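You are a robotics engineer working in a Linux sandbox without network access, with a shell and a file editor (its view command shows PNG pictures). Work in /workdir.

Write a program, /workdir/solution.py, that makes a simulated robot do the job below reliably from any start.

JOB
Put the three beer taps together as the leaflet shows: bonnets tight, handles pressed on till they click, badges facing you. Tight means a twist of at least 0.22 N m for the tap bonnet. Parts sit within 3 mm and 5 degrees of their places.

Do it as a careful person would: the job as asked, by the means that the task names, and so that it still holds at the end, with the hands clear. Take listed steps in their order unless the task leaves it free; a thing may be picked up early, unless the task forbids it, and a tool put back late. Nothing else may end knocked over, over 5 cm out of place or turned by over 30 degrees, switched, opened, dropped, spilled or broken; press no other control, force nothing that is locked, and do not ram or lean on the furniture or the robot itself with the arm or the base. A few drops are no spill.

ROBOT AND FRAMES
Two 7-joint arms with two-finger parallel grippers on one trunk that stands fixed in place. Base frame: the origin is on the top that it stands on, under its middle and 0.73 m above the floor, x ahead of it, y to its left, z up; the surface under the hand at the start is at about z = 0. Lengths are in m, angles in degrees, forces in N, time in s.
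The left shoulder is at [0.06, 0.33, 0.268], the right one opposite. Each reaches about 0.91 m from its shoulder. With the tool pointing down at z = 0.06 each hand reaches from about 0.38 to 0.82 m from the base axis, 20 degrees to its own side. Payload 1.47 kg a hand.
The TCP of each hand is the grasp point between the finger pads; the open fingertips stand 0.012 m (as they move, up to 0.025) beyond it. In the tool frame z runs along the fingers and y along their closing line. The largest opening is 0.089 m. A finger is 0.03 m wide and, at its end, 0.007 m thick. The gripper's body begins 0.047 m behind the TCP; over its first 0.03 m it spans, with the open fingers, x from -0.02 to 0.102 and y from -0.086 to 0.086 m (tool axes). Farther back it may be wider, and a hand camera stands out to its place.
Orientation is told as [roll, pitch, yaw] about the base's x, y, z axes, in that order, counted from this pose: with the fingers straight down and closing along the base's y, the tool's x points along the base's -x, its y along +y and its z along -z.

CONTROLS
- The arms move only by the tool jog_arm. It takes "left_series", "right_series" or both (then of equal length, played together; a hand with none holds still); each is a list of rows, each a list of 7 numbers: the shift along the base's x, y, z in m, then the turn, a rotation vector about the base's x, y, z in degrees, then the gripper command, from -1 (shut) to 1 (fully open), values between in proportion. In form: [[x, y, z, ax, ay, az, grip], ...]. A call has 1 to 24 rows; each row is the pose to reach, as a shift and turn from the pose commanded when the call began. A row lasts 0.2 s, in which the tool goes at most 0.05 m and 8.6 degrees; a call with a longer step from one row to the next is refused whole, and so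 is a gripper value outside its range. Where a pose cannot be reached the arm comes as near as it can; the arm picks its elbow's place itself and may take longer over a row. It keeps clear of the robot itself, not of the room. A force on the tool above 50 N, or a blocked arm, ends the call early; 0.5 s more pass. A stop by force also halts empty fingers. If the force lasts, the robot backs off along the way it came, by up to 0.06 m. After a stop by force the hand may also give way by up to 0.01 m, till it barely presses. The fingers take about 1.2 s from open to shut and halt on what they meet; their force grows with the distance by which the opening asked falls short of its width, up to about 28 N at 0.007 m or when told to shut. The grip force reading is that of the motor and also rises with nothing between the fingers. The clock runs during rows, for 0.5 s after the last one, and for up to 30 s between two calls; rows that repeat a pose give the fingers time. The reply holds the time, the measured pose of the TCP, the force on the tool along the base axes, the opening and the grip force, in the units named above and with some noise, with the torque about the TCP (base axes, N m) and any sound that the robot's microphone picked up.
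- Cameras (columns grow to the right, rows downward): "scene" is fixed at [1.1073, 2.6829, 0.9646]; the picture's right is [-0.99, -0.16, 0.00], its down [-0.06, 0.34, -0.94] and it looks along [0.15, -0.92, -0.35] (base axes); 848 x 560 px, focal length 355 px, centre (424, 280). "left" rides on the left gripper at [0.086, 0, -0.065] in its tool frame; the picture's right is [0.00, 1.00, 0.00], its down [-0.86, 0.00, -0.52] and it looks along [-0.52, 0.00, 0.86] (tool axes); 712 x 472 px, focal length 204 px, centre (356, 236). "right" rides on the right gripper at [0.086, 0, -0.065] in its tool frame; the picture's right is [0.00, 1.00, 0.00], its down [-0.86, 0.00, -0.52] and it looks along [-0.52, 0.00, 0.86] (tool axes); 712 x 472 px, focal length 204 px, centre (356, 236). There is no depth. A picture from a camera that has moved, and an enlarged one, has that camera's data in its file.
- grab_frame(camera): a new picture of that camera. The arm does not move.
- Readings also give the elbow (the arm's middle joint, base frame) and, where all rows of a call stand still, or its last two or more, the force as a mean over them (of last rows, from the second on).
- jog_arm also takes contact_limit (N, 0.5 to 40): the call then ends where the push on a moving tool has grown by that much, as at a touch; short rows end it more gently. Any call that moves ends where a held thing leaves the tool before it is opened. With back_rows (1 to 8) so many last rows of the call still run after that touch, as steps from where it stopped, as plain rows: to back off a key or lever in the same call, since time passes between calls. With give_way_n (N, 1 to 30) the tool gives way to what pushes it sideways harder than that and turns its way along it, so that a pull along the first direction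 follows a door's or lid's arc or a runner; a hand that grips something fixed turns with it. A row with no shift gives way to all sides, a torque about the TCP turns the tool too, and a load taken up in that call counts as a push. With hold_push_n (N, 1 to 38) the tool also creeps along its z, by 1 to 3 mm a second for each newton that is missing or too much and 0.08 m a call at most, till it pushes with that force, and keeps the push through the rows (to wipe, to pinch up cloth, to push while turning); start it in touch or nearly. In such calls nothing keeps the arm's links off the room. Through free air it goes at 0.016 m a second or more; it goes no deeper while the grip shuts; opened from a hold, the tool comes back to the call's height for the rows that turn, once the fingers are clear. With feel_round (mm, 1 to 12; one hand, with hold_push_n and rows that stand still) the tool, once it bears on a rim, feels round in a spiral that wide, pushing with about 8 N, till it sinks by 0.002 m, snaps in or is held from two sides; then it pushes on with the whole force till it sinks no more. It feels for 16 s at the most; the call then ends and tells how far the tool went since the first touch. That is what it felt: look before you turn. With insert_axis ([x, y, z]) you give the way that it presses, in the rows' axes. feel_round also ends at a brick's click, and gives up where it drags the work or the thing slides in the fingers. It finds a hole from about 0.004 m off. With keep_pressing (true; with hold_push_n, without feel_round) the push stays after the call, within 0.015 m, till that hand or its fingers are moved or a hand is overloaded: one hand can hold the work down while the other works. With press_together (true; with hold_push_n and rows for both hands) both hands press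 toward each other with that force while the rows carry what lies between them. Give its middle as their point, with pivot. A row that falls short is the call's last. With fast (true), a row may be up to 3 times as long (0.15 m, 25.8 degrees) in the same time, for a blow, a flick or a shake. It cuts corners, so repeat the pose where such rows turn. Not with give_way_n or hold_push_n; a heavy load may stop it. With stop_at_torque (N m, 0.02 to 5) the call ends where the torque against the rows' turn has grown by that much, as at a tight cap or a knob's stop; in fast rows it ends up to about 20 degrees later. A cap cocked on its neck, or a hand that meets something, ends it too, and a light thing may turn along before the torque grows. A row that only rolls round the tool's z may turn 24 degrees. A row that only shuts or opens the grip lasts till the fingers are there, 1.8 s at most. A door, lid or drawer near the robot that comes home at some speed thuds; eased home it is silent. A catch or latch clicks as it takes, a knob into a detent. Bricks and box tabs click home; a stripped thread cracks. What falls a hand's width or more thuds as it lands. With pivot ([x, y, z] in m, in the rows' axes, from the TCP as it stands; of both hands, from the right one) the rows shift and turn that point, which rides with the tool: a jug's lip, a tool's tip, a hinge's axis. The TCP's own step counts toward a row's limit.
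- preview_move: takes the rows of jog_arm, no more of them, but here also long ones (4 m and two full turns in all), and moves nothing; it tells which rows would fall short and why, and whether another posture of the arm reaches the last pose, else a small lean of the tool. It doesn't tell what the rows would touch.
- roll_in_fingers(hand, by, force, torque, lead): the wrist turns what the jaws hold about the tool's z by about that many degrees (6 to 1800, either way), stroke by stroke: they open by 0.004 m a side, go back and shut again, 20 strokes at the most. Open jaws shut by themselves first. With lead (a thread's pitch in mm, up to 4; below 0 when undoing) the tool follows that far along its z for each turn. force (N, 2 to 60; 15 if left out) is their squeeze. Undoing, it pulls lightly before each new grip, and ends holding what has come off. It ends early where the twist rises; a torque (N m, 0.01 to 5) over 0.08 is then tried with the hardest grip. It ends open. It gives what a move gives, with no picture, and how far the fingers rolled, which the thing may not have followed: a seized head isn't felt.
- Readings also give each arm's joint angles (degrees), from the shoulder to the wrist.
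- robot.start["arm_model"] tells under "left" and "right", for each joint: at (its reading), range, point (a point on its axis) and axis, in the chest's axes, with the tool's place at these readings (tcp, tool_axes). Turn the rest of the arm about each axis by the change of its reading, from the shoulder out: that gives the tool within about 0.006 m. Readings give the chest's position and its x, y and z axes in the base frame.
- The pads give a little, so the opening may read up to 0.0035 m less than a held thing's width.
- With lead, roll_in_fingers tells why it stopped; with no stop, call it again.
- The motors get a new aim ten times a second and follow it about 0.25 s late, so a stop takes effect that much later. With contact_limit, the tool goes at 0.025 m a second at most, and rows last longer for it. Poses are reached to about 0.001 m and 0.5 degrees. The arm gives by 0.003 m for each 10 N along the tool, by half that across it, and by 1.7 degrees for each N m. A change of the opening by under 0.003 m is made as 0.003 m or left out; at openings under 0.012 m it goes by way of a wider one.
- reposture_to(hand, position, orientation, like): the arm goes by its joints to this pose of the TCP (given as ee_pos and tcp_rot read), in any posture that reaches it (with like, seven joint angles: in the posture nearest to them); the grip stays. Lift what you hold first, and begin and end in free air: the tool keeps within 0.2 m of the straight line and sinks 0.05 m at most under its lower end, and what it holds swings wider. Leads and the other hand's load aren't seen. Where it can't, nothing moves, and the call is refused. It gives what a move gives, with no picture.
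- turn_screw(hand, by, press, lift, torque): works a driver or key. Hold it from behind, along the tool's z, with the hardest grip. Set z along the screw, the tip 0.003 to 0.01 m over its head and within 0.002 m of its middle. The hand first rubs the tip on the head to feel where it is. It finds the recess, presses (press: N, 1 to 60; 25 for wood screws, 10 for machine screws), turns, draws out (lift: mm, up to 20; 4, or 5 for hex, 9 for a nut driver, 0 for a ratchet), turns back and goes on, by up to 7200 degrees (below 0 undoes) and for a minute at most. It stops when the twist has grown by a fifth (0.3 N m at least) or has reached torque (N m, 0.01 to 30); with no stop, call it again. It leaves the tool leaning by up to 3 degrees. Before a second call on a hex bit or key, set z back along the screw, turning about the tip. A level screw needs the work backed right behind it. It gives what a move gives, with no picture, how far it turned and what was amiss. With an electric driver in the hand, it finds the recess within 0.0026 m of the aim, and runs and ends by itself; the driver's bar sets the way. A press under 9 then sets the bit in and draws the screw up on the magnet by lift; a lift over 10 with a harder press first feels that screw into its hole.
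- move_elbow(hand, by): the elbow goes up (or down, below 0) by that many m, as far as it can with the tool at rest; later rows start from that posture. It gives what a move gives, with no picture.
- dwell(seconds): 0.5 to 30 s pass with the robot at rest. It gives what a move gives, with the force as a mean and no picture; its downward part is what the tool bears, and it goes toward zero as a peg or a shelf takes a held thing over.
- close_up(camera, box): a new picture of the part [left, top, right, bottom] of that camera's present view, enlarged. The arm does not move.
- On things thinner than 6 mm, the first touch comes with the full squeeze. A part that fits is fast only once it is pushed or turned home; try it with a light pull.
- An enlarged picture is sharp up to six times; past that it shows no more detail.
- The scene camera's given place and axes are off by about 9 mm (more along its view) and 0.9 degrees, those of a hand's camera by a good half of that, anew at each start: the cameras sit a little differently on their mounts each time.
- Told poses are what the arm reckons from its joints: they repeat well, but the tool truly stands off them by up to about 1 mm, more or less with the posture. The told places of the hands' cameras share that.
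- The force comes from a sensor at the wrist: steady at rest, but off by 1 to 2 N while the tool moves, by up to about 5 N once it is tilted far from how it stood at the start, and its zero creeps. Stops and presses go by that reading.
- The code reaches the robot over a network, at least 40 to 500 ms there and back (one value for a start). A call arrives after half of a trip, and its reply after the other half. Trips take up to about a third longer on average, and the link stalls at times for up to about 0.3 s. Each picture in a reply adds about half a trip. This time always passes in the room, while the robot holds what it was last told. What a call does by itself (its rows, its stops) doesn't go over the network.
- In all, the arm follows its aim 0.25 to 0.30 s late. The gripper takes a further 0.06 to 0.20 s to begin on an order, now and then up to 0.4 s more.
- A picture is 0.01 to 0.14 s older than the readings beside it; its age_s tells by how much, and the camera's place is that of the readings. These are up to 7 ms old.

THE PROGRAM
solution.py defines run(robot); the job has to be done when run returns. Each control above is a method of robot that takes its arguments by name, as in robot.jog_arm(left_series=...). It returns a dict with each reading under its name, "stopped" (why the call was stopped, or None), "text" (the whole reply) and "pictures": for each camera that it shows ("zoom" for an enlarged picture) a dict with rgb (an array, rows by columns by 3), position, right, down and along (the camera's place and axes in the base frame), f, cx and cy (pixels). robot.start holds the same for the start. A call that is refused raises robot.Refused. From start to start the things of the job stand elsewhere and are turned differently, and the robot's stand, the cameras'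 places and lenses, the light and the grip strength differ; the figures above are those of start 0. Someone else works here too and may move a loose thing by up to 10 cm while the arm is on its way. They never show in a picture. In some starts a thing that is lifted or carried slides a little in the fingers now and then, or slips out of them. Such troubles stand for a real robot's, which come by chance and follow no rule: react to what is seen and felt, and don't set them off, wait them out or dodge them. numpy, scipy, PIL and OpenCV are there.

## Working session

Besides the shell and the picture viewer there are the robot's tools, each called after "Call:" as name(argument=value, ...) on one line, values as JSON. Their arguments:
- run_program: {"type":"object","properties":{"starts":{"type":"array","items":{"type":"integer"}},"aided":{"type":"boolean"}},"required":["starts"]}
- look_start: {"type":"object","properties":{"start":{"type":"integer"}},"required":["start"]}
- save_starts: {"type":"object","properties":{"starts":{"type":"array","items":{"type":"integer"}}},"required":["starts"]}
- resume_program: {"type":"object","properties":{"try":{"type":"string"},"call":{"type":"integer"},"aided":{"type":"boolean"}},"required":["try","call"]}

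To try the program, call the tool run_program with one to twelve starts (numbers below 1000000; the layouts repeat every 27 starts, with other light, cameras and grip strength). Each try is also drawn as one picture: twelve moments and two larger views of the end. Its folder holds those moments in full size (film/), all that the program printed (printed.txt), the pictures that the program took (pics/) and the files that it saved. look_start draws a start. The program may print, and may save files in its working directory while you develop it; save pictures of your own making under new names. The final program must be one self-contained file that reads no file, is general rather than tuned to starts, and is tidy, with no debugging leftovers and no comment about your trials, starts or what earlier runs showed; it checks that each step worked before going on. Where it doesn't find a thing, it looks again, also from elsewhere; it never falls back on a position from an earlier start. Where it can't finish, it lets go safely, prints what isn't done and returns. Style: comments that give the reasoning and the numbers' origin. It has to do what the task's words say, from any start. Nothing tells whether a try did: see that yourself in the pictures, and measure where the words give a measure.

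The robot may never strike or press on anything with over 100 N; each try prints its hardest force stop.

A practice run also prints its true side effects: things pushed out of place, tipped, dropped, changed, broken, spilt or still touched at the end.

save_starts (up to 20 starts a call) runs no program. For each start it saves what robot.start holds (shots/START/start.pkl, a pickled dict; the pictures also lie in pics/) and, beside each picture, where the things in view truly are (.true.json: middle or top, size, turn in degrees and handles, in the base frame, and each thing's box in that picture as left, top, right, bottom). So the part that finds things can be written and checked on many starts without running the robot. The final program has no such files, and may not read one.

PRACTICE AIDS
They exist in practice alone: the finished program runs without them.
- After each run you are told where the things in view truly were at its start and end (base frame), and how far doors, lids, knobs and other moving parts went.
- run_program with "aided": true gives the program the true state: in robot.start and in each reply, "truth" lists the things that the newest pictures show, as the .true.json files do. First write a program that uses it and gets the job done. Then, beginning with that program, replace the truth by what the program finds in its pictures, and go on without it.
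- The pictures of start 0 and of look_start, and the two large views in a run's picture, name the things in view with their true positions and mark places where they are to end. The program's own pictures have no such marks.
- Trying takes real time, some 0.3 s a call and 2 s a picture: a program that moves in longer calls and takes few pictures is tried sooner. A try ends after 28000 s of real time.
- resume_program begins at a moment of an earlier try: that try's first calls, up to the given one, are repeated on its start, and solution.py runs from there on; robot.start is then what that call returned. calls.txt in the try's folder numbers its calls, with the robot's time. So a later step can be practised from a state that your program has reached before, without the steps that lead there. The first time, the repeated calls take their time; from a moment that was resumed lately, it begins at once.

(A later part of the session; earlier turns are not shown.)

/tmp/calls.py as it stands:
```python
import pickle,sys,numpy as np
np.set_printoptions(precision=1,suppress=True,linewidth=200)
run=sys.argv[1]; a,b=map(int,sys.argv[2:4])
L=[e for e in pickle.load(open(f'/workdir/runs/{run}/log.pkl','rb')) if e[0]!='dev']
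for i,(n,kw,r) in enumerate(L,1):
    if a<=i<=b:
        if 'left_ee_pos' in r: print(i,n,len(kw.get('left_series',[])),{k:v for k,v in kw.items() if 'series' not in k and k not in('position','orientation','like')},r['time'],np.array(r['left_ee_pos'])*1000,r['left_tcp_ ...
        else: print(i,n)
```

```bash
cd /workdir; cat dev/src/5_space.py dev/src/6_plan.py
```

```text
# ------------------------------------------------------------------------------------------------
# Keeping clear
# ------------------------------------------------------------------------------------------------

def font_surface(font):
    """Points on the font and on the leaflet that leans back behind it."""
    points = [level_grid((-0.0275, 0), (0.0725, 0.15), 0.006, 0.007),  # the foot plate
              level_grid((0.005, 0), (0.03, 0.125), TRAY, 0.006)]
    for y in (-PITCH, 0, PITCH):
        # A tap tapers down to its spout, and a level neck joins it to the bar.
        points += [circle(np.interp(z, (0.052, 0.068), (0.005, 0.014)), z, 12)[0] + [0, y, 0]
                   for z in np.linspace(0.031, RIM, 11)]
        points += [circle(0.013, x, 8)[0][:, [2, 0, 1]] + [0, y, 0.082]
                   for x in np.arange(-0.05, -0.015, 0.008)]
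        points += [level_grid((-SOCKET_BACK, y), (0.008, 0.016), SOCKET_TOP - down, 0.008)
                   for down in (0, 0.01, 0.02)]
    # The bar, and the two pillars that carry it.
    points += [circle(0.019, y, 12)[0][:, [0, 2, 1]] + [-SOCKET_BACK, 0, 0.076]
               for y in np.arange(-0.14, 0.141, 0.008)]
    points += [level_grid((-SOCKET_BACK, y), (0.02, 0.005), z, 0.01)
               for y in (-0.126, 0.126) for z in np.arange(0.015, 0.08, 0.008)]
    points += [level_grid((-0.115 - 0.7 * z, 0.04), (0, 0.26), z, 0.015)
               for z in np.arange(0, 0.28, 0.015)]
    return font.outer(np.vstack([p.reshape(-1, 3) for p in points]))


def stand_surface(part):
    """Points on top of what a part stands in or on: a ring, the rack's rails, a peg or nothing."""
    points = {'piston': circle(0.011, 0.008, 10)[0],
              'badge': level_grid((0, 0), (0.01, 0.04), 0.012, 0.01).reshape(-1, 3),
              'bonnet': np.zeros((0, 3))}.get(part.kind, circle(0.003, 0.012, 4)[0])
    return part.pose.outer(points)


MARGIN = 0.012  # in passing: the error of the models and of a hand that cuts a corner


def clearance(stance, points, opening, held=None):
    """How near the arm, with what it holds, comes to the points or to the counter.

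    It is below 0 for a stance that the arm should not take at all.
    """
    if not comfortable(stance):
        return -1.0
    boxes, near = hand_boxes(opening), stance.inner(points)
    # What is not within 0.02 m of the hand's outermost measures cannot matter.
    near = near[(abs(near - [0.015, 0, -0.08]) < [0.115, 0.11, 0.19]).all(axis=1)]
    # The counter is flat and known, so it may come 3 mm nearer than anything else. Under all but
    # the fingers there may be a board, whose edges alone are known.
    lowest = stance.place[2] + (boxes * stance.axes[2]).min(axis=1).sum(axis=1)
    clear = min(gap(near, boxes), min(lowest[:6].min(), lowest[6:].min() - BOARD) + 0.003,
                gap(points, [[stance.posture[1]] * 2]) - 0.055)  # the wrist's housing, as a ball
    if held:
        clear = min(clear, held.shape.distance(held.pose.inner(near)).min(initial=1.0),
                    stance.outer(held.surface())[:, 2].min())
    return clear


def route(start, goal, points, opening, held):
    """The stances on the shortest of some ways to a goal that keep clear, or None."""
    def open_way(a, b, margin=MARGIN):
        path = a.path_to(b, 0.012, 6)
        # The end and every fourth stance first, since most ways fail there already.
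        return all(clearance(s, points, opening, held) >= margin for s in path[::-4] + path)

    @functools.cache
    def exits(end):
        """Stances above and beside an end that can be reached from it, and the end itself."""
        # An end that is close to things may be left in any way that comes no closer.
        margin = np.clip(0.8 * clearance(end, points, opening, held), 1e-4, MARGIN)
        asides = [np.zeros(3)] + [turn((outward(end.place) + swing) * UP) @ [-out, 0, 0]
                                  for out in (-0.06, 0.06, 0.12) for swing in (-40, 0, 40)]
        found = [end.shifted(aside + rise * UP)
                 for rise in (0, 0.03, 0.06, 0.1, 0.15, 0.2) for aside in asides]
        return [end] + found[1:], functools.cache(lambda s: s is end or open_way(end, s, margin))

    @functools.cache
    def direct(a, b):
        (firsts, may_leave), (lasts, may_arrive) = exits(a), exits(b)
        ways = [(a, first, last, b) for first in firsts for last in lasts]
        ways.sort(key=lambda way: sum(norm(p.place - q.place) for p, q in zip(way, way[1:])))
        return next((list(dict.fromkeys(way))[1:] for way in ways if may_leave(way[1])
                     and may_arrive(way[2]) and open_way(way[1], way[2])), None)

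    # Between stances that lean far, the wrist may have to come upright on the way.
    hubs = [Stance([0.33, np.clip(end.place[1], 0.45, 0.75), 0.3], end.yaw) for end in (start, goal)]
    for stops in ([], hubs[:1], hubs[1:], hubs):
        ends = [start, *stops, goal]
        if all(map(direct, ends, ends[1:])):
            return sum(map(direct, ends, ends[1:]), [])
    return None


class Space:
    """What stands on the counter, and the ways of the hand round it."""

    def __init__(self, hand):
        self.hand = hand
        self.fixed = np.zeros((0, 3))
        self.loose, self.mounted = [], []
        self.unsure = []                # a stray part as it was last known
        self.felt = []                  # points at which the fingertips met something unseen
        self.edges = np.zeros((0, 3))   # points on what may be the edges of boards
        self.held = None

    def obstacles(self, but=None):
        parts = [part for part in self.loose + self.mounted + self.unsure if part is not but]
        return np.vstack([self.fixed] + self.felt + [part.surface() for part in parts])

    def free(self, stance, points, margin=MARGIN):
        return clearance(stance, points, self.hand.width, self.held) >= margin

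    def set_opening(self, opening):
        """Open or close the empty fingers, further back if they would sweep over something."""
        hand, points = self.hand, self.obstacles()
        for _ in range(4):
            swept = np.vstack([hand_boxes(width) for width in np.linspace(hand.width, opening, 5)])
            if gap(hand.stance.inner(points), swept) > 0.004:
                break
            hand.go(hand.stance.backed(0.02))
        hand.grip(opening)

    def travel(self, goal):
        """Take the hand to a stance by a way that keeps clear."""
        hand, points = self.hand, self.obstacles()
        way = route(hand.stance, goal, points, hand.width, self.held)
        if way is None:
            raise Trouble('no clear way was found')
        for end in way:
            # A long turn is made in pieces, between which the arm's posture is put right.
            for stance in hand.stance.path_to(end, 1, 75):
                if self.free(hand.stance, points):
                    hand.untwist()
                hand.go(stance)

    def viewpoint(self, target, yaw, lean=0, distance=0.19, side=0.0, unhidden=False):
        """A free stance, near the one asked for, that sees the target above the fingertips.

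        With unhidden, nothing known may stand in the line of sight.
        """
        points = self.obstacles()
        options = itertools.product((0, 0.03, 0.06, 0.1, 0.15), range(-40, 41, 5),
                                    range(-60, 61, 20))
        # 0.03 m further away costs as much as 18 degrees off the direction asked for.
        for further, more, swing in sorted(options, key=lambda o: np.abs(o) @ [600, 1, 1]):
            # 8 degrees above the camera's axis the fingers are just out of the way.
            sight = (distance + further) * np.array([-0.39, 0, 0.92]) + [0, side, 0]
            axes = Stance(target, yaw + swing, lean + more).axes
            stance = Stance(target - axes @ (self.hand.camera.place + sight), yaw + swing,
                            lean + more)
            if -30 <= stance.lean <= 45 and self.free(stance, points, MARGIN + 0.003):
                ray = np.linspace(target - axes @ sight, target - 0.04 * axes @ unit(sight), 16)
                if not unhidden or np.linalg.norm(points - ray[:, None], axis=2).min() > 0.012:
                    return stance
        raise Trouble('no place to look from was found')

    def stereo(self, target, extent, yaw, lean=0, distance=0.19):
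        """Two enlarged pictures of what lies within extent of a point, 0.07 m apart."""
        side = -np.copysign(0.07, (self.hand.pose.place - target) @ Stance(target, yaw).axes[:, 1])
        shots = []
        for offset in (side, 0):
            self.travel(self.viewpoint(target, yaw, lean, distance, offset))
            shots.append(self.hand.look(target, extent))
        return shots

    def look_round(self, target, extent):
        """Enlarged pictures of a point from up to four sides, aslant to show ends and flanks."""
        shots = []
        for swing in (90, 30, -30, -90):
            with contextlib.suppress(Trouble):
                stance = self.viewpoint(target, outward(target) + swing, 20, unhidden=True)
                if not shots or norm(stance.place - self.hand.pose.place) > 0.01:
                    self.travel(stance)
                    shots.append(self.hand.look(target, extent))
        return shots


# ------------------------------------------------------------------------------------------------
# Where to take hold
# ------------------------------------------------------------------------------------------------

# For each kind of part, in the leaflet's order: its width in the fingers, their opening before
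# they close, the fingertips' height above its foot, and its foot's height above the tap's rim
# when it is home. Long parts are held above what goes into the tap; short ones as low as can be.
Fit = collections.namedtuple('Fit', 'width opening grip_height seat')
FITS = {
    'piston': Fit(0.0087, 0.03, 0.043, -0.03),
    'seal': Fit(0.0213, 0.036, 0.0, 0.0),
    'bonnet': Fit(0.035, 0.05, 0.0, -0.0085),
    'collar': Fit(0.02, 0.034, 0.0, 0.0125),
    'handle': Fit(0.0244, 0.042, 0.043, 0.0255),
    'badge': Fit(0.008, 0.024, 0.06, -0.0055),
}
FLOOR_GAP = 0.0022  # under the fingertips: the error of the arm and of a part's measured height


def upright_lean(held):
    """The lean of the hand at which a part with this pose in the tool stands upright."""
    return float(np.degrees(np.arctan2(-held.axes[0, 2], -held.axes[2, 2])))


def standing_grasps(space, part):
    """The stances that take an upright part with room to spare, the best first."""
    fit, foot = FITS[part.kind], part.pose.place
    points = space.obstacles(but=part)
    if foot[2] < BOARD / 2:
        # On the bare counter the fingertips go lower than the boards are thick.
        points = np.vstack([points, space.edges])
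    if part.kind == 'badge':
        # By its faces, with the print on the tool's y side.
        yaws = [wrapped(heading(part.pose.axes[:, 0]) - 90, outward(foot))]
    else:
        yaws = outward(foot) + np.arange(-90, 91, 15)
    rated = []
    for yaw, lean in itertools.product(yaws, range(-10, 41, 5)):
        axes, slope = Stance(foot, yaw, lean).axes, np.radians(abs(lean))
        # A leaning fingertip takes the part nearer its lower corner, which stays off the board.
        along = 0.0075 * np.clip(lean / 15, -1, 1)
        height = max(fit.grip_height, FLOOR_GAP + (0.015 - abs(along)) * np.sin(slope))
        grasp = Stance(foot + height * UP - axes @ [along, 0, fingertip(fit.width)], yaw, lean)
        way = [grasp, grasp.backed(0.02), grasp.backed(0.04), grasp.shifted(0.03 * UP)]
        clear = min(clearance(stance, points, fit.opening) for stance in way)
        if clear > 0.002:
            # 2 mm more room is worth 10 degrees of lean, or 60 of yaw away from the taps' yaw.
            rated.append((abs(lean) / 10 + abs(yaw - outward(foot) + 20) / 60
                          - min(clear, MARGIN) / 0.002, grasp))
    return [grasp for _, grasp in sorted(rated, key=lambda option: option[0])]


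# ------------------------------------------------------------------------------------------------
# Standing a fallen part up
# ------------------------------------------------------------------------------------------------

# On the counter the hand can lean this far before its body or its camera comes down on it. That
# is a quarter turn in all, so a part that is upside down takes two rounds.
LEAN_BACK, LEAN_FORWARD = -55, 35

PLAY = 0.012  # how much wider than a fallen part the fingers open: it is found to within 2 mm

# By how much a part may be off upright, and off lying, and still drop into that rest when it is
# let go: about half of the angle at which it would tip over its edge.
SLACK = {'piston': (8, 25), 'seal': (33, 11), 'bonnet': (29, 15), 'collar': (29, 15),
         'handle': (5.5, 25), 'badge': (2.5, 35)}

# The stretches of its axis by which a long part can be taken, as heights above its foot.
STRETCHES = {'piston': [(0.002, 0.028), (0.034, 0.075)], 'handle': [(0.05, 0.078), (0.002, 0.024)]}

# How two fingers close on a part: on its faces or else on its round flank, its width there, and
# points midway between the touches, each of which stands for 2 mm of hold.
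class Pinch(collections.namedtuple('Pinch', 'on_faces width points')):
    def opening(self):
        return min(self.width + PLAY, FULL_OPENING)


# How to take a part: the stance, the pinch, and the shift that gets it clear. For a fallen part
# also the lean at which to set it down, and the rounds that it still needs then.
Way = collections.namedtuple('Way', 'grasp pinch out next_lean rounds', defaults=(0, 0))


def round_axis(part):
    """The axis about which a part is round; that of a badge runs through its faces."""
    return part.pose.axes[:, 0 if part.kind == 'badge' else 2]


def pinches(part):
    shape = part.shape
    if part.kind == 'badge':
        middle = shape.middle * UP
        through = np.linspace(-0.0035, 0.0035, 5)[:, None] * [1, 0, 0]
        return [Pinch(False, 2 * shape.radius, middle + through),
                Pinch(True, 0.008, middle + circle(0.02, 0, 16)[0][:, [2, 0, 1]])]
    found = []
    for low, high in STRETCHES.get(part.kind, [(0.0005, shape.height - 0.0005)]):
        heights = np.arange(high, low, -0.002)
        width = 2 * np.interp(heights, shape.heights, shape.radii).mean()
        found.append(Pinch(False, width, heights[:, None] * UP))
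    # By its end faces, much of their rim must be on the pads, or it would tip between them.
    rim = circle(0.9 * shape.radii[[0, -1]].min(), shape.height / 2, 5)[0]
    return found + [Pinch(True, shape.height, rim)]


def squared_up(part, tool, pinch):
    """A part as it is in the tool once the fingers have closed on it: midway between them, and
    flat against them."""
    axis, centre = round_axis(part) @ tool.axes, pinch.points.mean(axis=0)
    flat = unit(axis * ([0, 1, 0] if pinch.on_faces else [1, 0, 1]))
    axes = turn(np.degrees(np.cross(axis, flat))) @ tool.axes.T @ part.pose.axes
    place = tool.inner(part.pose.outer(centre)) * [1, 0, 1] - axes @ centre
    return Part(part.kind, part.colour, Pose(place, axes))


def best_rest(held, doubt):
    """The lean at which to let go of a held part, the rounds still needed, and the risk of it.

    doubt is by how many degrees the part may sit otherwise in the fingers than is thought.
    """
    leans = np.arange(LEAN_BACK, LEAN_FORWARD + 0.5)
    ups = np.c_[-np.sin(np.radians(leans)), 0 * leans, -np.cos(np.radians(leans))]
    tilts = np.degrees(np.arccos(np.clip(ups @ held.pose.axes[:, 2], -1, 1)))
    slant = np.degrees(np.arccos(np.clip(abs(ups @ round_axis(held)), 0, 1)))
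    upright, lying = SLACK[held.kind]
    # A seal and a collar are the same both ways up.
    misfits = [(slant if held.kind in ('seal', 'collar') else tilts, upright),
               (slant if held.kind == 'badge' else 90 - slant, lying)]
    misfits += [(180 - tilts, upright)] * (held.kind == 'bonnet')
    for rounds, (misfit, slack) in enumerate(misfits):
        risk = ((misfit + doubt) / slack) ** 2
        # Where the lean makes little difference, the hand had best be upright.
        best = (risk + (leans / 150) ** 2).argmin()
        if risk[best] < 1:
            return leans[best], rounds, risk[best]
    return None


def finger_places(part, frame, points, next_lean):
    """Places for the middle of the fingertips on a part, in a frame at its middle, with merits.

    The fingertips stay off the floor, and as far as they can also off that on which the part is
    to be set down at next_lean. The best place of each stretch and depth is given.
    """
    points, skin = frame.inner(part.pose.outer(points)), frame.inner(part.surface())
    x, z = np.mgrid[-34:35, -22:32].reshape(2, -1, 1) / 1000

    def spare(lean):
        up = Stance(UP, 0, lean).axes[2]
        return (x * up[0] + z * up[2] - 0.015 * abs(up[0]) - (skin @ up).min())[:, 0]

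    # The pad is 0.03 m wide and as long; a point counts in full from 3 mm inside its edge.
    inside = np.minimum(0.015 - abs(points[:, 0] - x), 0.015 - abs(points[:, 2] - z + 0.015))
    hold = 0.002 * np.clip(inside / 0.003, 0, 1).sum(axis=1)
    # What the fingertips stand out below it, the part will drop when it is let go.
    drop = np.maximum(0.001 - spare(next_lean), 0) / SLACK[part.kind][0]
    merit = np.minimum(hold, 0.012) / 0.005 - drop / 0.00015 - 10 * np.hypot(x, z - 0.008)[:, 0]
    height, x, z = spare(frame.lean), x[:, 0], z[:, 0]
    found = set()
    # Beside a board or a peg the fingertips may have to stay higher.
    for side, rise in itertools.product(range(-32, 33, 8), (0, 0.004, BOARD)):
        fits = (abs(x - side / 1000) < 0.0045) & (height > FLOOR_GAP + rise) & (hold > 0.0035) & (drop < 0.0003)
        if fits.any():
            found.add(np.where(fits, merit, -np.inf).argmax())
    return [(np.array([x[k], 0, z[k]]), merit[k]) for k in found]


def way_out(part, grasp, opening, points):
    """The shift along which the hand comes to a fallen part and takes it away, with the room that
    it has: along the fingers, straight up, or from under something toward the wrist's side."""
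    back = -grasp.axes[:, 2]
    # A peg on which the part has come down is no obstacle to lifting it.
    others = points[part.shape.distance(part.pose.inner(points)) > 0.001]
    others = others[np.linalg.norm(others - part.middle(), axis=1) < 0.1]
    for way in (back, UP, unit(unit(back * [1, 1, 0]) + 0.2 * UP)):
        shifts = np.array([0.006, 0.015, 0.025, 0.035, 0.045])[:, None] * way
        stances = [grasp.shifted(shift) for shift in shifts]
        if (all(part.shape.distance(part.pose.inner(others - shift)).min(initial=1) > 0
                for shift in shifts)
                and all(gap(s.inner(part.surface()), hand_boxes(opening)) > 0.002 for s in stances)):
            room = min(clearance(stance, points, opening) for stance in stances)
            if room > 0.001:
                return shifts[-1], room
    return None, 0.0


def fallen_grasps(part, points, leans=range(-70, 41, 5)):
    """Ways to take a part that rests anyhow and to bring it nearer to upright, the best first."""
    rated, axis = [], round_axis(part)
    points = points[np.linalg.norm(points - part.middle(), axis=1) < 0.33]
    for pinch, swing in itertools.product(pinches(part), range(0, 360, 10)):
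        middle = part.pose.outer(pinch.points.mean(axis=0))
        # Counted from the part's own heading, so that one yaw is just square to it.
        yaw = wrapped(heading(part.pose.axes[:, 2]) + swing, outward(middle))
        along = np.degrees(np.arcsin(min(abs(axis @ turn(yaw * UP)[:, 1]), 1)))
        askew = 90 - along if pinch.on_faces else along
        for lean in leans if askew < 15 else ():
            frame = Stance(middle, yaw, lean)
            held = squared_up(part, frame, pinch)
            rest = comfortable(frame) and best_rest(held, 0.3 * askew)
            for place, merit in finger_places(part, frame, pinch.points, rest[0]) if rest else ():
                tcp = place - fingertip(pinch.width) * UP
                # The fingers must close on this width, and not on a thicker place beside it.
                if gap(held.surface() - tcp, hand_boxes(pinch.width + 0.004)) > 0.0004:
                    # A round saved outweighs all else; 5 mm of hold are worth 10 degrees askew.
                    cost = (5 * rest[1] + 2 * rest[2] + askew / 10 - merit + abs(lean) / 120
                            + abs(yaw - outward(middle)) / 180)
                    grasp = Stance(frame.outer(tcp), yaw, lean)
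                    rated.append((cost, Way(grasp, pinch, None, *rest[:2])))
    found = []
    for cost, way in sorted(rated, key=lambda option: option[0]):
        # So are 2 mm of room, up to 6 mm. With all of that, the rest can do no better than these.
        if len(found) >= 6 and cost - 3 > found[5][0]:
            break
        openings = way.pinch.width, way.pinch.opening()
        room = min(clearance(way.grasp, points, opening) for opening in openings)
        if room > 0.001:
            out, more = way_out(part, way.grasp, openings[1], points)
            if out is not None:
                found.append((cost - min(room, more, 0.006) / 0.002, way._replace(out=out)))
                found.sort(key=lambda option: option[0])
    return [way for _, way in found[:6]]


def settled(part, rounds):
    """A part as it comes to rest on the counter, when let go near the rest that it is meant for."""
    axis, middle = round_axis(part), part.middle()
    level = (part.kind == 'badge') != (rounds == 1)
    swing = np.cross(axis, unit(axis * ([1, 1, 0] if level else [0, 0, 1])))
    axes = turn(unit(swing) * np.degrees(np.arcsin(norm(swing)))) @ part.pose.axes
    if rounds == 0:
        axes = turn(heading(axes[:, 0]) * UP)
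    foot = (middle - axes[:, 2] * part.shape.height / 2)[:2]
    return Part(part.kind, part.colour, Pose([*foot, -(part.shape.skin @ axes[2]).min()], axes))


def gets_on(part, swing, rounds, points):
    """Whether a part that is let go, and swings by so much as it settles, can be got further up."""
    axes, middle = turn(swing * UP), part.middle()
    pose = Pose(middle + axes @ (part.pose.place - middle), axes @ part.pose.axes)
    ways = fallen_grasps(Part(part.kind, part.colour, pose), points, (LEAN_BACK, LEAN_FORWARD))
    return any(way.rounds < rounds for way in ways)


def resting_stances(space, held, way, spots, points):
    """Stances that set a part, taken in this way, down on a spot where it can be taken again."""
    tip = corners(hand_boxes(way.pinch.width)[0])
    for spot, swing in itertools.product(spots, sorted(range(-135, 136, 30), key=abs)):
        stance = Stance(np.zeros(3), outward(spot) + swing, way.next_lean)
        skin = stance.outer(held.surface())
        centre = (skin.min(axis=0) + skin.max(axis=0)) / 2
        lowest = min(skin[:, 2].min(), stance.outer(tip)[:, 2].min())
        stance = stance.shifted(spot - [*centre[:2], lowest])
        resting = settled(Part(held.kind, held.colour, stance @ held.pose), way.rounds)
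        # The fingertips may come right down to the counter here, since it is found by touch.
        stances = [stance.shifted(0.003 * UP), stance.backed(0.05), stance.shifted(0.035 * UP)]
        if (resting.shape.distance(resting.pose.inner(points)).min() > 0.008
                and all(clearance(s, points, way.pinch.opening()) > 0.004 for s in stances)):
            if (all(gets_on(resting, swing, way.rounds, points) for swing in (-12, 12))
                    if way.rounds else standing_grasps(space, resting)):
                yield stance
```

```bash
cd /workdir; python3 /tmp/calls.py 032_start39 525 552 | cut -c1-260; python3 /tmp/calls.py 032_start39 178 215 | cut -c1-200
```

```text
525 reposture_to 0 {'hand': 'left'} 807.3 [290.3 320.6 121.5] [-0.1, -19.8, 151.3] [0.0, 0.3, -0.5] 0.0887 None []
526 jog_arm 10 {} 810.1 [268.3 307.9 121.6] [0.0, -20.0, 91.1] [0.1, -0.2, 0.0] 0.0887 None []
527 close_up
528 jog_arm 3 {} 817.8 [318.  341.8 121.4] [0.1, -19.9, 91.1] [-0.1, 0.1, -0.5] 0.0887 None []
529 jog_arm 7 {} 820.0 [329.7 449.7 299.5] [-0.1, -0.3, 91.0] [0.2, 0.0, -0.6] 0.0887 None []
530 reposture_to 0 {'hand': 'left'} 821.4 [329.2 449.6 299.5] [0.0, -0.3, 91.0] [0.3, 0.1, -0.6] 0.0887 None []
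531 jog_arm 11 {} 824.3 [221.3 512.4 299.9] [-0.2, -11.3, 158.4] [0.3, 0.2, -0.6] 0.0887 None []
532 jog_arm 11 {} 827.3 [112.3 574.3 299.5] [0.1, -22.7, -134.6] [0.3, 0.2, -0.4] 0.0887 None []
533 jog_arm 11 {} 830.3 [  3.6 635.6 300.1] [0.1, -33.5, -67.2] [0.3, -0.3, 0.0] 0.0887 None []
534 reposture_to 0 {'hand': 'left'} 831.6 [  3.9 635.5 300.1] [0.1, -33.5, -67.3] [0.4, -0.2, 0.0] 0.0887 None []
535 reposture_to 0 {'hand': 'left'} 832.9 [  3.9 635.5 300.1] [0.1, -33.5, -67.3] [0.4, 0.2, 0.0] 0.0887 None []
536 jog_arm 11 {} 834.7 [-12.4 661.3 302.8] [0.8, -36.1, -48.6] [0.4, -0.6, -0.1] 0.0887 stopped in row 6 (left hand): the force on the tool passed its limit at 60 N (the readings are from after the stop); the commanded pose is now the measured one []
537 jog_arm 5 {} 836.6 [-21.8 687.3 303.7] [0.9, -36.9, -54.9] [1.7, 0.3, 0.5] 0.0887 stopped in row 3 (left hand): the force on the tool passed its limit at 69 N (the readings are from after the stop); the commanded pose is now the measured one []
538 jog_arm 3 {} 839.1 [ 26.4 651.1 333.7] [0.0, -37.2, -52.8] [0.5, 0.0, -0.1] 0.0887 None []
539 jog_arm 11 {} 842.1 [101.6 617.3 254.2] [-0.2, -34.1, -126.3] [0.3, 0.2, -0.2] 0.0887 None []
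540 jog_arm 11 {} 845.1 [175.8 582.5 175.2] [0.1, -30.1, 160.0] [0.2, 0.7, -0.7] 0.0887 None []
541 close_up
542 jog_arm 10 {} 848.3 [172.1 665.3 157.9] [0.4, -20.0, -136.7] [0.4, 0.2, -0.5] 0.0887 None []
543 jog_arm 10 {} 851.1 [166.9 746.6 140.7] [-0.2, -9.9, -73.3] [0.3, 0.4, -0.1] 0.0887 None []
544 jog_arm 10 {} 853.9 [161.8 827.9 123.4] [-0.1, -0.1, -10.0] [0.6, 0.0, -0.5] 0.0887 None []
545 close_up
546 jog_arm 10 {} 857.1 [141.2 854.7 121.3] [0.2, -19.9, -70.2] [0.8, 0.1, -0.2] 0.0887 None []
547 close_up
548 jog_arm 10 {} 860.3 [167.6 849.4 121.8] [-0.1, -20.3, -130.3] [0.7, 0.2, -0.5] 0.0887 None []
549 close_up
550 jog_arm 10 {} 863.5 [166.2 827.1 123.1] [0.1, -15.0, 169.6] [0.4, 0.3, -0.8] 0.0887 None []
551 close_up
552 jog_arm 3 {} 868.3 [153.2 767.6 153.3] [0.0, -15.1, 169.7] [0.6, 0.3, -0.7] 0.0887 None []
178 jog_arm 5 {} 262.8 [268.5 466.5 164.9] [0.1, 0.0, -170.6] [0.0, 0.4, -0.4] 0.022 None []
179 jog_arm 4 {} 264.4 [259.5 550.5 204.3] [-0.3, 0.0, -179.8] [-0.1, 0.4, -0.5] 0.022 None []
180 close_up
181 jog_arm 2 {} 266.0 [260.9 550.7 201.8] [0.0, 0.0, 179.9] [-0.3, 0.1, -0.5] 0.022 None []
182 jog_arm 2 {} 267.2 [260.8 550.7 201.9] [-0.1, 0.0, 179.9] [-0.2, 0.0, -0.3] 0.022 None []
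183 jog_arm 2 {} 268.4 [259.8 549.9 201.9] [-0.1, 0.0, 179.9] [-0.1, 0.2, -0.2] 0.022 None []
184 jog_arm 2 {} 269.6 [259.8 549.9 201.9] [-0.1, 0.0, 179.9] [-0.1, 0.3, -0.3] 0.022 None []
185 jog_arm 3 {'contact_limit': 3.5} 271.8 [260.4 550.7 175.3] [0.0, 0.0, 179.9] [0.1, 0.1, 0.0] 0.022 stopped in row 2 (left hand): the force on the tool changed by as much as was asked; the commande
186 jog_arm 1 {} 272.7 [260.9 551.2 175.2] [0.0, 0.5, 179.9] [-2.0, -1.6, 6.5] 0.022 None []
187 jog_arm 1 {} 273.7 [260.9 551.4 174.9] [-0.1, 0.7, 179.9] [-1.8, -2.5, 10.9] 0.022 None []
188 jog_arm 1 {} 274.7 [261.2 550.8 173. ] [-0.4, 0.8, 179.9] [-0.8, -0.7, 10.7] 0.022 None []
189 jog_arm 1 {} 275.7 [260.3 550.6 170.4] [-0.3, 0.9, 179.9] [-0.8, -0.9, 12.4] 0.022 None []
190 jog_arm 1 {} 276.7 [260.4 551.1 168.8] [-0.4, 1.0, 179.9] [-0.3, -0.8, 13.7] 0.022 None []
191 jog_arm 1 {} 277.7 [260.5 550.8 165.1] [-0.4, 1.0, 179.9] [-0.6, -0.5, 12.7] 0.022 None []
192 jog_arm 1 {} 278.7 [260.3 550.3 162.4] [-0.4, 1.0, 179.9] [-0.7, -0.6, 12.8] 0.022 None []
193 jog_arm 1 {} 279.7 [260.4 550.2 159.5] [-0.4, 1.0, 179.9] [-0.6, -0.5, 12.8] 0.0217 None []
194 jog_arm 1 {} 280.9 [260.3 550.1 156.4] [-0.4, 1.0, 179.9] [-0.5, -0.4, 12.7] 0.0217 None []
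195 jog_arm 1 {} 281.9 [260.3 550.6 153.4] [-0.4, 0.9, 179.9] [0.0, -0.8, 12.6] 0.0217 None []
196 jog_arm 1 {} 283.0 [260.7 550.2 150.1] [-0.4, 1.0, 179.9] [0.1, -0.4, 12.4] 0.0217 None []
197 jog_arm 1 {} 283.9 [260.8 550.1 147.2] [-0.4, 1.0, 179.9] [0.0, 0.3, 12.3] 0.0217 None []
198 jog_arm 1 {} 284.9 [260.7 550.6 143.6] [-0.4, 0.9, 179.9] [0.7, -0.8, 12.2] 0.0213 None []
199 jog_arm 1 {} 286.4 [260.8 550.5 141.5] [-0.4, 0.9, 179.9] [0.1, -0.9, 13.1] 0.0213 None []
200 jog_arm 1 {} 287.4 [260.3 550.7 138.4] [-0.5, 0.9, 179.9] [0.8, -0.9, 13.4] 0.0217 None []
201 jog_arm 1 {} 288.9 [260.6 550.4 133.6] [-0.4, 0.8, -179.6] [0.2, 0.9, 10.2] 0.0232 None []
202 jog_arm 1 {} 289.9 [260.2 550.3 129.7] [-0.2, 0.5, 179.9] [0.6, 0.2, 8.7] 0.0236 None []
203 jog_arm 2 {} 291.1 [260.3 550.4 130.1] [0.1, 0.2, 179.9] [-0.1, 0.1, 0.9] 0.0232 None []
204 jog_arm 2 {} 292.7 [260.2 550.4 129.1] [0.1, 0.2, 179.9] [0.2, 0.1, -0.1] 0.0359 None []
205 jog_arm 6 {} 294.6 [260.1 550.1 199.1] [0.0, 0.2, 179.9] [0.0, 0.5, -0.2] 0.0359 None []
206 jog_arm 4 {} 296.3 [239.7 619.6 223.6] [0.2, 0.2, -179.6] [0.2, 0.0, -0.4] 0.0359 None []
207 close_up
208 jog_arm 4 {} 298.3 [239.6 548.9 224.2] [0.2, 0.2, 179.9] [0.1, 0.3, -0.2] 0.0359 None []
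209 close_up
210 jog_arm 6 {} 300.9 [228.5 486.5 225.7] [0.1, -14.8, 150.0] [0.1, 0.4, -0.4] 0.0359 None []
211 close_up
212 jog_arm 3 {} 302.7 [263.5 547.6 225.9] [-0.2, -15.0, 150.3] [0.0, 0.4, -0.3] 0.0359 None []
213 close_up
214 jog_arm 2 {} 304.4 [263.5 547.6 225.8] [-0.2, -15.0, 150.2] [0.0, 0.1, -0.2] 0.0359 None []
215 jog_arm 2 {} 306.4 [263.5 547.6 225.8] [-0.2, -15.0, 150.2] [0.0, 0.4, -0.3] 0.0887 None []
```

```bash
cd /workdir; cat dev/src/1_shapes.py dev/src/2_vision.py
```

```text
def circle(radius, height, count):
    """Points and tangents of a circle about z."""
    angle = np.linspace(0, 2 * np.pi, count, endpoint=False)
    cos, sin = np.cos(angle), np.sin(angle)
    return np.c_[radius * cos, radius * sin, np.full(count, height)], np.c_[-sin, cos, 0 * sin]


def line(start, end, count):
    """Points and tangents of a straight edge, without its corners."""
    start, end = np.array(start, float), np.array(end, float)
    share = np.linspace(0.12, 0.88, count)[:, None]
    return start + share * (end - start), np.tile(unit(end - start), (count, 1))


def joined(curves):
    return np.vstack([c[0] for c in curves]), np.vstack([c[1] for c in curves])


# ------------------------------------------------------------------------------------------------
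# The things of the job. A part's frame has its origin under its foot and z along its axis.
# ------------------------------------------------------------------------------------------------

class Turned:
    """A turned part, given by its outline as (radius, height) and by what shows as edges.

    circles are crisp from all round, brims are rounded and show only against the background,
    under lists circles seen only from below, sides the heights between which the flank shows,
    and bore the radius and depth of a hollow in the foot.
    """

    def __init__(self, outline, circles, brims=(), under=(), sides=(), bore=(0, 0)):
        self.radii, self.heights = np.array(outline, float).T
        self.height, self.radius = self.heights[-1], self.radii.max()
        self.circles, self.brims, self.under = (
            [circle(r, z, int(24 + 2400 * r)) for r, z in group]
            for group in (circles, brims, under))
        self.sides, self.bore = sides, bore

    def distance(self, points):
        """About how far points are outside the outline; below 0 within it."""
        z = points[..., 2]
        beside = np.hypot(points[..., 0], points[..., 1]) - np.interp(z, self.heights, self.radii)
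        return np.maximum(beside, np.maximum(self.heights[0] - z, z - self.height))

    def contains(self, points):
        radius, z = np.hypot(points[..., 0], points[..., 1]), points[..., 2]
        hollow = (radius < self.bore[0]) & (z < self.bore[1])
        return (self.distance(points) < -1e-5) & ~hollow

    def skin(self):
        """Points on the skin, closer together than a finger is thick, for keeping clear of it."""
        heights = np.linspace(0, self.height, int(2 + self.height / 0.008))
        radii = np.interp(heights, self.heights, self.radii)
        return np.vstack([circle(r, z, 16)[0] for r, z in zip(radii, heights)])

    def curves(self, eye):
        curves = self.circles + self.under * bool(eye[2] < 0)
        for points, tangents in self.brims:
            far = ((eye - points)[:, :2] * points[:, :2]).sum(axis=1) < 0
            outline = far == (eye[2] > points[0, 2])
            curves.append((points[outline], tangents[outline]))
        away, bearing = np.hypot(eye[0], eye[1]), np.arctan2(eye[1], eye[0])
        for low, high in self.sides:
            # A cone's outline lies where its tangent plane passes through the eye.
            r0, r1 = np.interp([low, high], self.heights, self.radii)
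            reach = r0 + (r1 - r0) / (high - low) * (eye[2] - low)
            if abs(reach) < away:
                for angle in bearing + np.array([-1, 1]) * np.arccos(reach / away):
                    out = np.array([np.cos(angle), np.sin(angle), 0])
                    curves.append(line(r0 * out + low * UP, r1 * out + high * UP,
                                       int(4 + 500 * (high - low))))
        return joined(curves)

    def edges(self, eye):
        """Points and tangents of the edges seen from eye, all in the part's own frame."""
        points, tangents = self.curves(eye)
        steps = np.geomspace(0.0003, 0.1, 40)[:, None]
        sight = points[:, None] + steps * unit(eye - points)[:, None]
        seen = ~self.contains(sight).any(axis=1)
        return points[seen], tangents[seen]


class Badge(Turned):
    """A disc on a flat tab; x is the way that the print faces. In a slot the tab does not show."""

    def __init__(self, tab_shows):
        self.height, self.radius, self.middle = 0.079, 0.03, 0.049
        rims = [circle(0.0297, x, 64) for x in (-0.0037, 0.0037)]
        self.circles = [(p[:, [2, 0, 1]] + self.middle * UP, t[:, [2, 0, 1]]) for p, t in rims]
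        ends = [(-0.01, 0.02), (-0.01, 0), (0.01, 0), (0.01, 0.02)]
        tab = [line((x, *a), (x, *b), 10) for x in (-0.003, 0.003) for a, b in zip(ends, ends[1:])]
        self.skin = np.vstack([points[::2] for points, _ in self.circles]
                              + [points[::3] for points, _ in tab])
        self.circles += tab * tab_shows

    def distance(self, points):
        x, y, z = np.moveaxis(points, -1, 0)
        disc = np.maximum(np.hypot(y, z - self.middle) - self.radius, abs(x) - 0.004)
        tab = np.max([abs(x) - 0.0033, abs(y) - 0.0103, -z - 0.0003, z - self.middle], axis=0)
        return np.minimum(disc, tab)

    def contains(self, points):
        # The edges are drawn 0.3 mm inside the outline, as they are rounded.
        return self.distance(points) < -0.0004

    def curves(self, eye):
        curves = list(self.circles)
        away = np.hypot(eye[1], eye[2] - self.middle)
        bearing = np.arctan2(eye[2] - self.middle, eye[1])
        for angle in bearing + np.array([-1, 1]) * np.arccos(min(1, self.radius / away)):
            y, z = self.radius * np.cos(angle), self.middle + self.radius * np.sin(angle)
            curves.append(line([-0.003, y, z], [0.003, y, z], 10))
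        return joined(curves)


class Socket:
    """The top of a badge's socket: its slot and its outer edge, in the plane z = 0."""

    def __init__(self):
        curves = []
        for x, y in ((0.0037, 0.0107), (0.0075, 0.0157)):
            ends = [(-x, -y, 0), (x, -y, 0), (x, y, 0), (-x, y, 0), (-x, -y, 0)]
            curves += [line(a, b, 12) for a, b in zip(ends, ends[1:])]
        self.curves = joined(curves)

    def edges(self, _eye):
        return self.curves


SHAPES = {
    'piston': Turned([(0.008, 0), (0.008, 0.0294), (0.0045, 0.03), (0.0045, 0.075),
                      (0.0033, 0.077)],
                     circles=[(0.008, 0.0083), (0.008, 0.0199), (0.008, 0.0223), (0.0033, 0.077)],
                     brims=[(0.0081, 0.0294)], under=[(0.0074, 0)],
                     sides=[(0.01, 0.0294), (0.034, 0.075)]),
    'seal': Turned([(0.0109, 0), (0.0109, 0.0085), (0.0104, 0.009)],
                   circles=[(0.011, 0.0004), (0.005, 0.009)], brims=[(0.0109, 0.0085)],
                   under=[(0.005, 0)], sides=[(0, 0.0085)]),
    # The bonnet's flank mirrors what is round it, so only its end faces give edges.
    'bonnet': Turned([(0.0174, 0), (0.0174, 0.0204), (0.0168, 0.021)],
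                     circles=[(0.0174, 0.0204), (0.0053, 0.021)],
                     under=[(0.0174, 0), (0.0148, 0), (0.0053, 0.018)], bore=(0.0149, 0.0181)),
    'collar': Turned([(0.01, 0), (0.01, 0.0113), (0.0093, 0.012)],
                     circles=[(0.01, 0.0005), (0.005, 0.012)], brims=[(0.01, 0.0113)],
                     under=[(0.005, 0)], sides=[(0, 0.0113)]),
    'handle': Turned([(0.0087, 0), (0.0089, 0.021), (0.0101, 0.04), (0.0118, 0.06),
                      (0.0125, 0.075), (0.0123, 0.079), (0.009, 0.082)],
                     circles=[(0.0087, 0)], brims=[(0.0123, 0.079)],
                     sides=[(0, 0.021), (0.021, 0.04), (0.04, 0.06), (0.06, 0.075)]),
    'badge': Badge(tab_shows=False),
    'whole badge': Badge(tab_shows=True),
    # Marks to aim at, each with its origin on its top: a piston's stem, a tap's rim, a socket.
    'stem': Turned([(0.0045, -0.022), (0.0045, -0.002), (0.0033, 0)], circles=[(0.0033, 0)],
                   sides=[(-0.012, -0.002)]),
    'rim': Turned([(0.0134, -0.001), (0.0134, 0)], circles=[(0.0134, 0), (0.0084, 0)]),
    'socket': Socket(),
}

# The font's frame has its origin on the counter under the middle tap and x out of its front.
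BOARD = 0.008                           # thickness of the boards that the parts stand on
TRAY = 0.016                            # top of the drip tray
RIM = 0.106                             # height of the taps' open rims
PITCH = 0.09                            # from tap to tap
SOCKET_BACK, SOCKET_TOP = 0.07, 0.117   # a badge's socket: behind its tap, above the counter
STEM_TOP = 0.047                        # a seated piston's end above the rim
COLOURS = ('teal', 'orange', 'purple')


class Part:
    """A part, posed in the base frame or, while it is held, in the tool's."""

    def __init__(self, kind, colour, pose):
        self.kind, self.colour, self.pose = kind, colour, pose
        self.shape = SHAPES[kind]

    def middle(self):
        return self.pose.outer(self.shape.height / 2 * UP)

    def fallen(self):
        """Whether it is tilted further than its stand lets it; a badge's rack has much play."""
        return self.pose.tilt() > (15 if self.kind == 'badge' else 6)

    def extent(self):
        """Half the size of a picture, round the middle, that takes in the part."""
        return max(0.45 * self.shape.height, self.shape.radius) + 0.012

    def surface(self):
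        return self.pose.outer(self.shape.skin)


# ------------------------------------------------------------------------------------------------
# Measuring in pictures
# ------------------------------------------------------------------------------------------------

class Shot:
    """One picture of the hand camera, with the camera's pose corrected for its mount.

    fingers holds the corners of boxes round the fingers, whose part of the picture is left out.
    """

    def __init__(self, picture, mount, fingers=()):
        self.rgb = np.ascontiguousarray(picture['rgb'])
        # The square root evens out the contrast of edges in light and in shade.
        self.soft = cv2.GaussianBlur(16 * np.sqrt(self.rgb.astype(np.float32) + 4), (0, 0), 0.7)
        self.f = picture['f']
        # The told centre counts from the first pixel's corner, OpenCV from its middle.
        self.centre = np.array([picture['cx'], picture['cy']]) - 0.5
        self.size = np.array(self.rgb.shape[1::-1])
        axes = np.array([picture['right'], picture['down'], picture['along']], float).T
        self.told = Pose(picture['position'], Rotation.from_matrix(axes).as_matrix())
        self.fingers = fingers
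        self.correct(mount)

    def correct(self, mount):
        self.camera = self.told @ mount
        self.hidden = self.covered(self.fingers)

    def without_lines(self, pixels):
        """A copy in which light lines thinner than this are wiped out."""
        plain, size = copy.copy(self), 2 * int(pixels / 2) + 1
        brush = cv2.getStructuringElement(cv2.MORPH_ELLIPSE, (size, size))
        plain.soft = cv2.morphologyEx(self.soft, cv2.MORPH_OPEN, brush)
        return plain

    def covered(self, things):
        """A mask of the pixels that these things, each a cloud of points, take up."""
        mask = np.zeros(self.rgb.shape[:2], np.uint8)
        for points in things:
            outline = np.clip(self.pixels(points), -2e4, 2e4).astype(np.int32)
            cv2.fillConvexPoly(mask, cv2.convexHull(outline), 1)
        return mask

    def pixels(self, points):
        inner = self.camera.inner(points)
        return self.centre + self.f * inner[..., :2] / np.maximum(inner[..., 2:], 1e-3)

    def rays(self, pixels):
        flat = (np.asarray(pixels, float) - self.centre) / self.f
        return unit(np.concatenate([flat, np.ones_like(flat[..., :1])], -1)) @ self.camera.axes.T

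    def scale(self, points):
        """Pixels to the metre at these points."""
        return self.f / np.linalg.norm(points - self.camera.place, axis=-1)

    def shows(self, pixels, margin=3):
        inside = ((pixels > margin) & (pixels < self.size - 1 - margin)).all(axis=-1)
        return inside & (self.sample(self.hidden, pixels) == 0)

    def edges(self, shape, pose):
        """A shape's edges in view: the points on it, their pixels and the edges' directions."""
        points, tangents = shape.edges(pose.inner(self.camera.place))
        pixels = self.pixels(pose.outer(points))
        return points, pixels, unit(self.pixels(pose.outer(points + 1e-4 * tangents)) - pixels)

    @staticmethod
    def sample(image, pixels):
        pixels = np.atleast_2d(pixels).astype(np.float32)
        if pixels.ndim == 2:
            return Shot.sample(image, pixels[None])[0]
        return cv2.remap(image, pixels[..., 0], pixels[..., 1], cv2.INTER_LINEAR,
                         borderMode=cv2.BORDER_REPLICATE)


def find_mount(shots):
    """The camera's true pose in its told frame.

    The camera sits some 5 mm and half a degree off its told place, far more than the parts' fits
    allow. The right correction is the one with which the rays to a mark seen in two pictures meet.
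    """
    sift = cv2.SIFT_create(3000, contrastThreshold=0.015, enable_precise_upscale=True)
    marks = []
    for shot in shots:
        keys, looks = sift.detectAndCompute(cv2.cvtColor(shot.rgb, cv2.COLOR_RGB2GRAY), None)
        flat = (np.array([key.pt for key in keys]) - shot.centre) / shot.f
        marks.append((unit(np.c_[flat, np.ones(len(flat))]), looks))
    pairs = []
    for i, j in itertools.combinations(range(len(shots)), 2):
        if norm(shots[i].told.place - shots[j].told.place) > 0.03:
            for best, second in cv2.BFMatcher().knnMatch(marks[i][1], marks[j][1], k=2):
                if best.distance < 0.72 * second.distance:  # the usual test for a unique match
                    pairs.append([i, j, *marks[i][0][best.queryIdx], *marks[j][0][best.trainIdx]])
    pairs = np.array(pairs)
    # The fingers ride with the camera, so their marks stay put in the picture and tell nothing.
    pairs = pairs[np.linalg.norm(pairs[:, 2:5] - pairs[:, 5:8], axis=1) > 0.02]
    first, second = pairs[:, :2].astype(int).T
    told_axes = np.array([shot.told.axes for shot in shots])
    told_eyes = np.array([shot.told.place for shot in shots])
    focal = np.array([shot.f for shot in shots])
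    to_pixels = np.sqrt(2) / np.hypot(1 / focal[first], 1 / focal[second])

    def misses(x):
        """By how many pixels the rays pass each other, for a shift in mm and a turn."""
        axes, eyes = told_axes @ turn(x[3:]), told_eyes + told_axes @ x[:3] / 1000
        a = np.einsum('nij,nj->ni', axes[first], pairs[:, 2:5])
        b = np.einsum('nij,nj->ni', axes[second], pairs[:, 5:8])
        base = unit(eyes[second] - eyes[first])
        spread = (np.cross(base, a) ** 2 + np.cross(base, b) ** 2).sum(axis=1)
        return to_pixels * (np.cross(a, b) * base).sum(axis=1) / np.sqrt(spread)

    def fitted(x):
        for scale in (2, 1, 0.5):
            x = least_squares(misses, x, loss='cauchy', f_scale=scale, max_nfev=30).x
        return x

    # False matches make local minima, so the fit starts from 6 mm to either side as well.
    x = min(map(fitted, np.vstack([np.zeros(6), 6 * np.eye(3, 6), -6 * np.eye(3, 6)])),
            key=lambda x: np.log1p(np.minimum(misses(x) ** 2, 9)).sum())
    return Pose(x[:3] / 1000, turn(x[3:]))


def grain(image, faint):
    """Each pixel's edge as cosine and sine of twice its normal's angle, so that light to dark
    and dark to light count alike. Slopes well under faint count for little, all others as 1."""
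    down, right = cv2.Sobel(image, -1, 0, 1) / 8, cv2.Sobel(image, -1, 1, 0) / 8
    dd, rr, dr = (down * down).sum(-1), (right * right).sum(-1), (down * right).sum(-1)
    return np.dstack([dd - rr, 2 * dr]) / (dd + rr + faint ** 2)[..., None]


def ring_scores(shots, grid, radii):
    """For each point of a level grid, how well circles of these radii about it show."""
    step = grid[1, 0, 0] - grid[0, 0, 0]
    reach = int(max(radii) / step) + 2
    x, y = np.mgrid[-reach:reach + 1, -reach:reach + 1]
    weight = sum(np.exp(-((np.hypot(x, y) - r / step) / 0.9) ** 2) / np.sqrt(r) for r in radii)
    weight, angle = weight / weight.sum(), 2 * np.arctan2(y, x)
    total, count = 0.0, 0.0
    for shot in shots:
        pixels = shot.pixels(grid)
        edges = grain(cv2.GaussianBlur(shot.sample(shot.soft, pixels), (0, 0), 0.6), 6)
        score = (cv2.filter2D(edges[..., 0], -1, weight * np.cos(angle))
                 + cv2.filter2D(edges[..., 1], -1, weight * np.sin(angle)))
        # A view counts in full once it has more than a pixel for each millimetre.
        vote = shot.shows(pixels, 10) * np.minimum(1, shot.scale(grid) / 1200) ** 2
        total, count = total + vote * score, count + vote
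    return total / (count + 0.2)


def peaks(grid, scores, apart, most):
    """The best points of a grid with their scores, no two nearer than apart."""
    scores, found = scores.copy(), []
    for _ in range(most):
        at = np.unravel_index(scores.argmax(), scores.shape)
        found.append((grid[at], float(scores[at])))
        scores[np.linalg.norm(grid - grid[at], axis=-1) < apart] = -np.inf
    return found


def nearest_edges(shot, pixels, along, span):
    """Look across each expected edge for the real one: its pixels, normals, and if it is there."""
    normals = along[:, ::-1] * [-1, 1]
    offsets = np.arange(-np.ceil(span) - 1, np.ceil(span) + 1.1, 0.5)
    across = pixels[:, None] + offsets[:, None] * normals[:, None]
    profile = sum(shot.sample(shot.soft, across + k * along[:, None]) for k in (-1, 0, 1)) / 3
    slope = np.linalg.norm(profile[:, 2:] - profile[:, :-2], axis=2)
    left, mid, right = slope[:, :-2], slope[:, 1:-1], slope[:, 2:]
    offsets = offsets[2:-2]
    # Of the slope's crests the strong and near one wins; a parabola places it between samples.
    merit = np.sqrt(mid) * np.exp(-0.5 * (offsets / span) ** 2) * (mid >= left) * (mid > right)
    best = np.arange(len(merit)), merit.argmax(axis=1)
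    bend = np.minimum(left[best] - 2 * mid[best] + right[best], -1e-6)
    offset = offsets[best[1]] + 0.25 * (left[best] - right[best]) / bend
    # A slope of 4 levels a pixel stands out from the cameras' grain.
    return pixels + offset[:, None] * normals, normals, merit[best] > np.sqrt(4)


def fit_edges(shots, shape, posed, spread, reaches):
    """Fit a shape to the edges in the pictures; gives its pose and the share of edges that fit.

    posed makes a pose from some numbers, and spread tells how far from 0 each is likely to lie.
    Edges are looked for within each of the reaches in turn, so the fit goes from coarse to fine.
    """
    spread = np.array(spread, float)
    x, support = np.zeros(len(spread)), 0.0
    for reach in reaches:
        pose, found, total = posed(x * spread), [], 0
        for shot in shots:
            points, pixels, along = shot.edges(shape, pose)
            span = max(1.5, reach * shot.scale(pose.place))
            edge, normals, there = nearest_edges(shot, pixels, along, span)
            shown = shot.shows(pixels, 6)
            good = shown & there
            total += shown.sum()
            found.append((shot, points[good], edge[good], normals[good], span / 4))

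        def misses(x):
            pose = posed(x * spread)
            return np.concatenate([((shot.pixels(pose.outer(points)) - edge) * normals).sum(1) / fit
                                   for shot, points, edge, normals, fit in found])

        def softened(x):
            """Far misses are other edges, so their pull fades (a Cauchy loss)."""
            miss = misses(x)
            return np.r_[np.sign(miss) * np.sqrt(np.log1p(miss ** 2)), x]

        x = least_squares(softened, x, max_nfev=12).x
        support = (abs(misses(x)) < 1.5).sum() / max(total, 1)
    return posed(x * spread), float(support)
```

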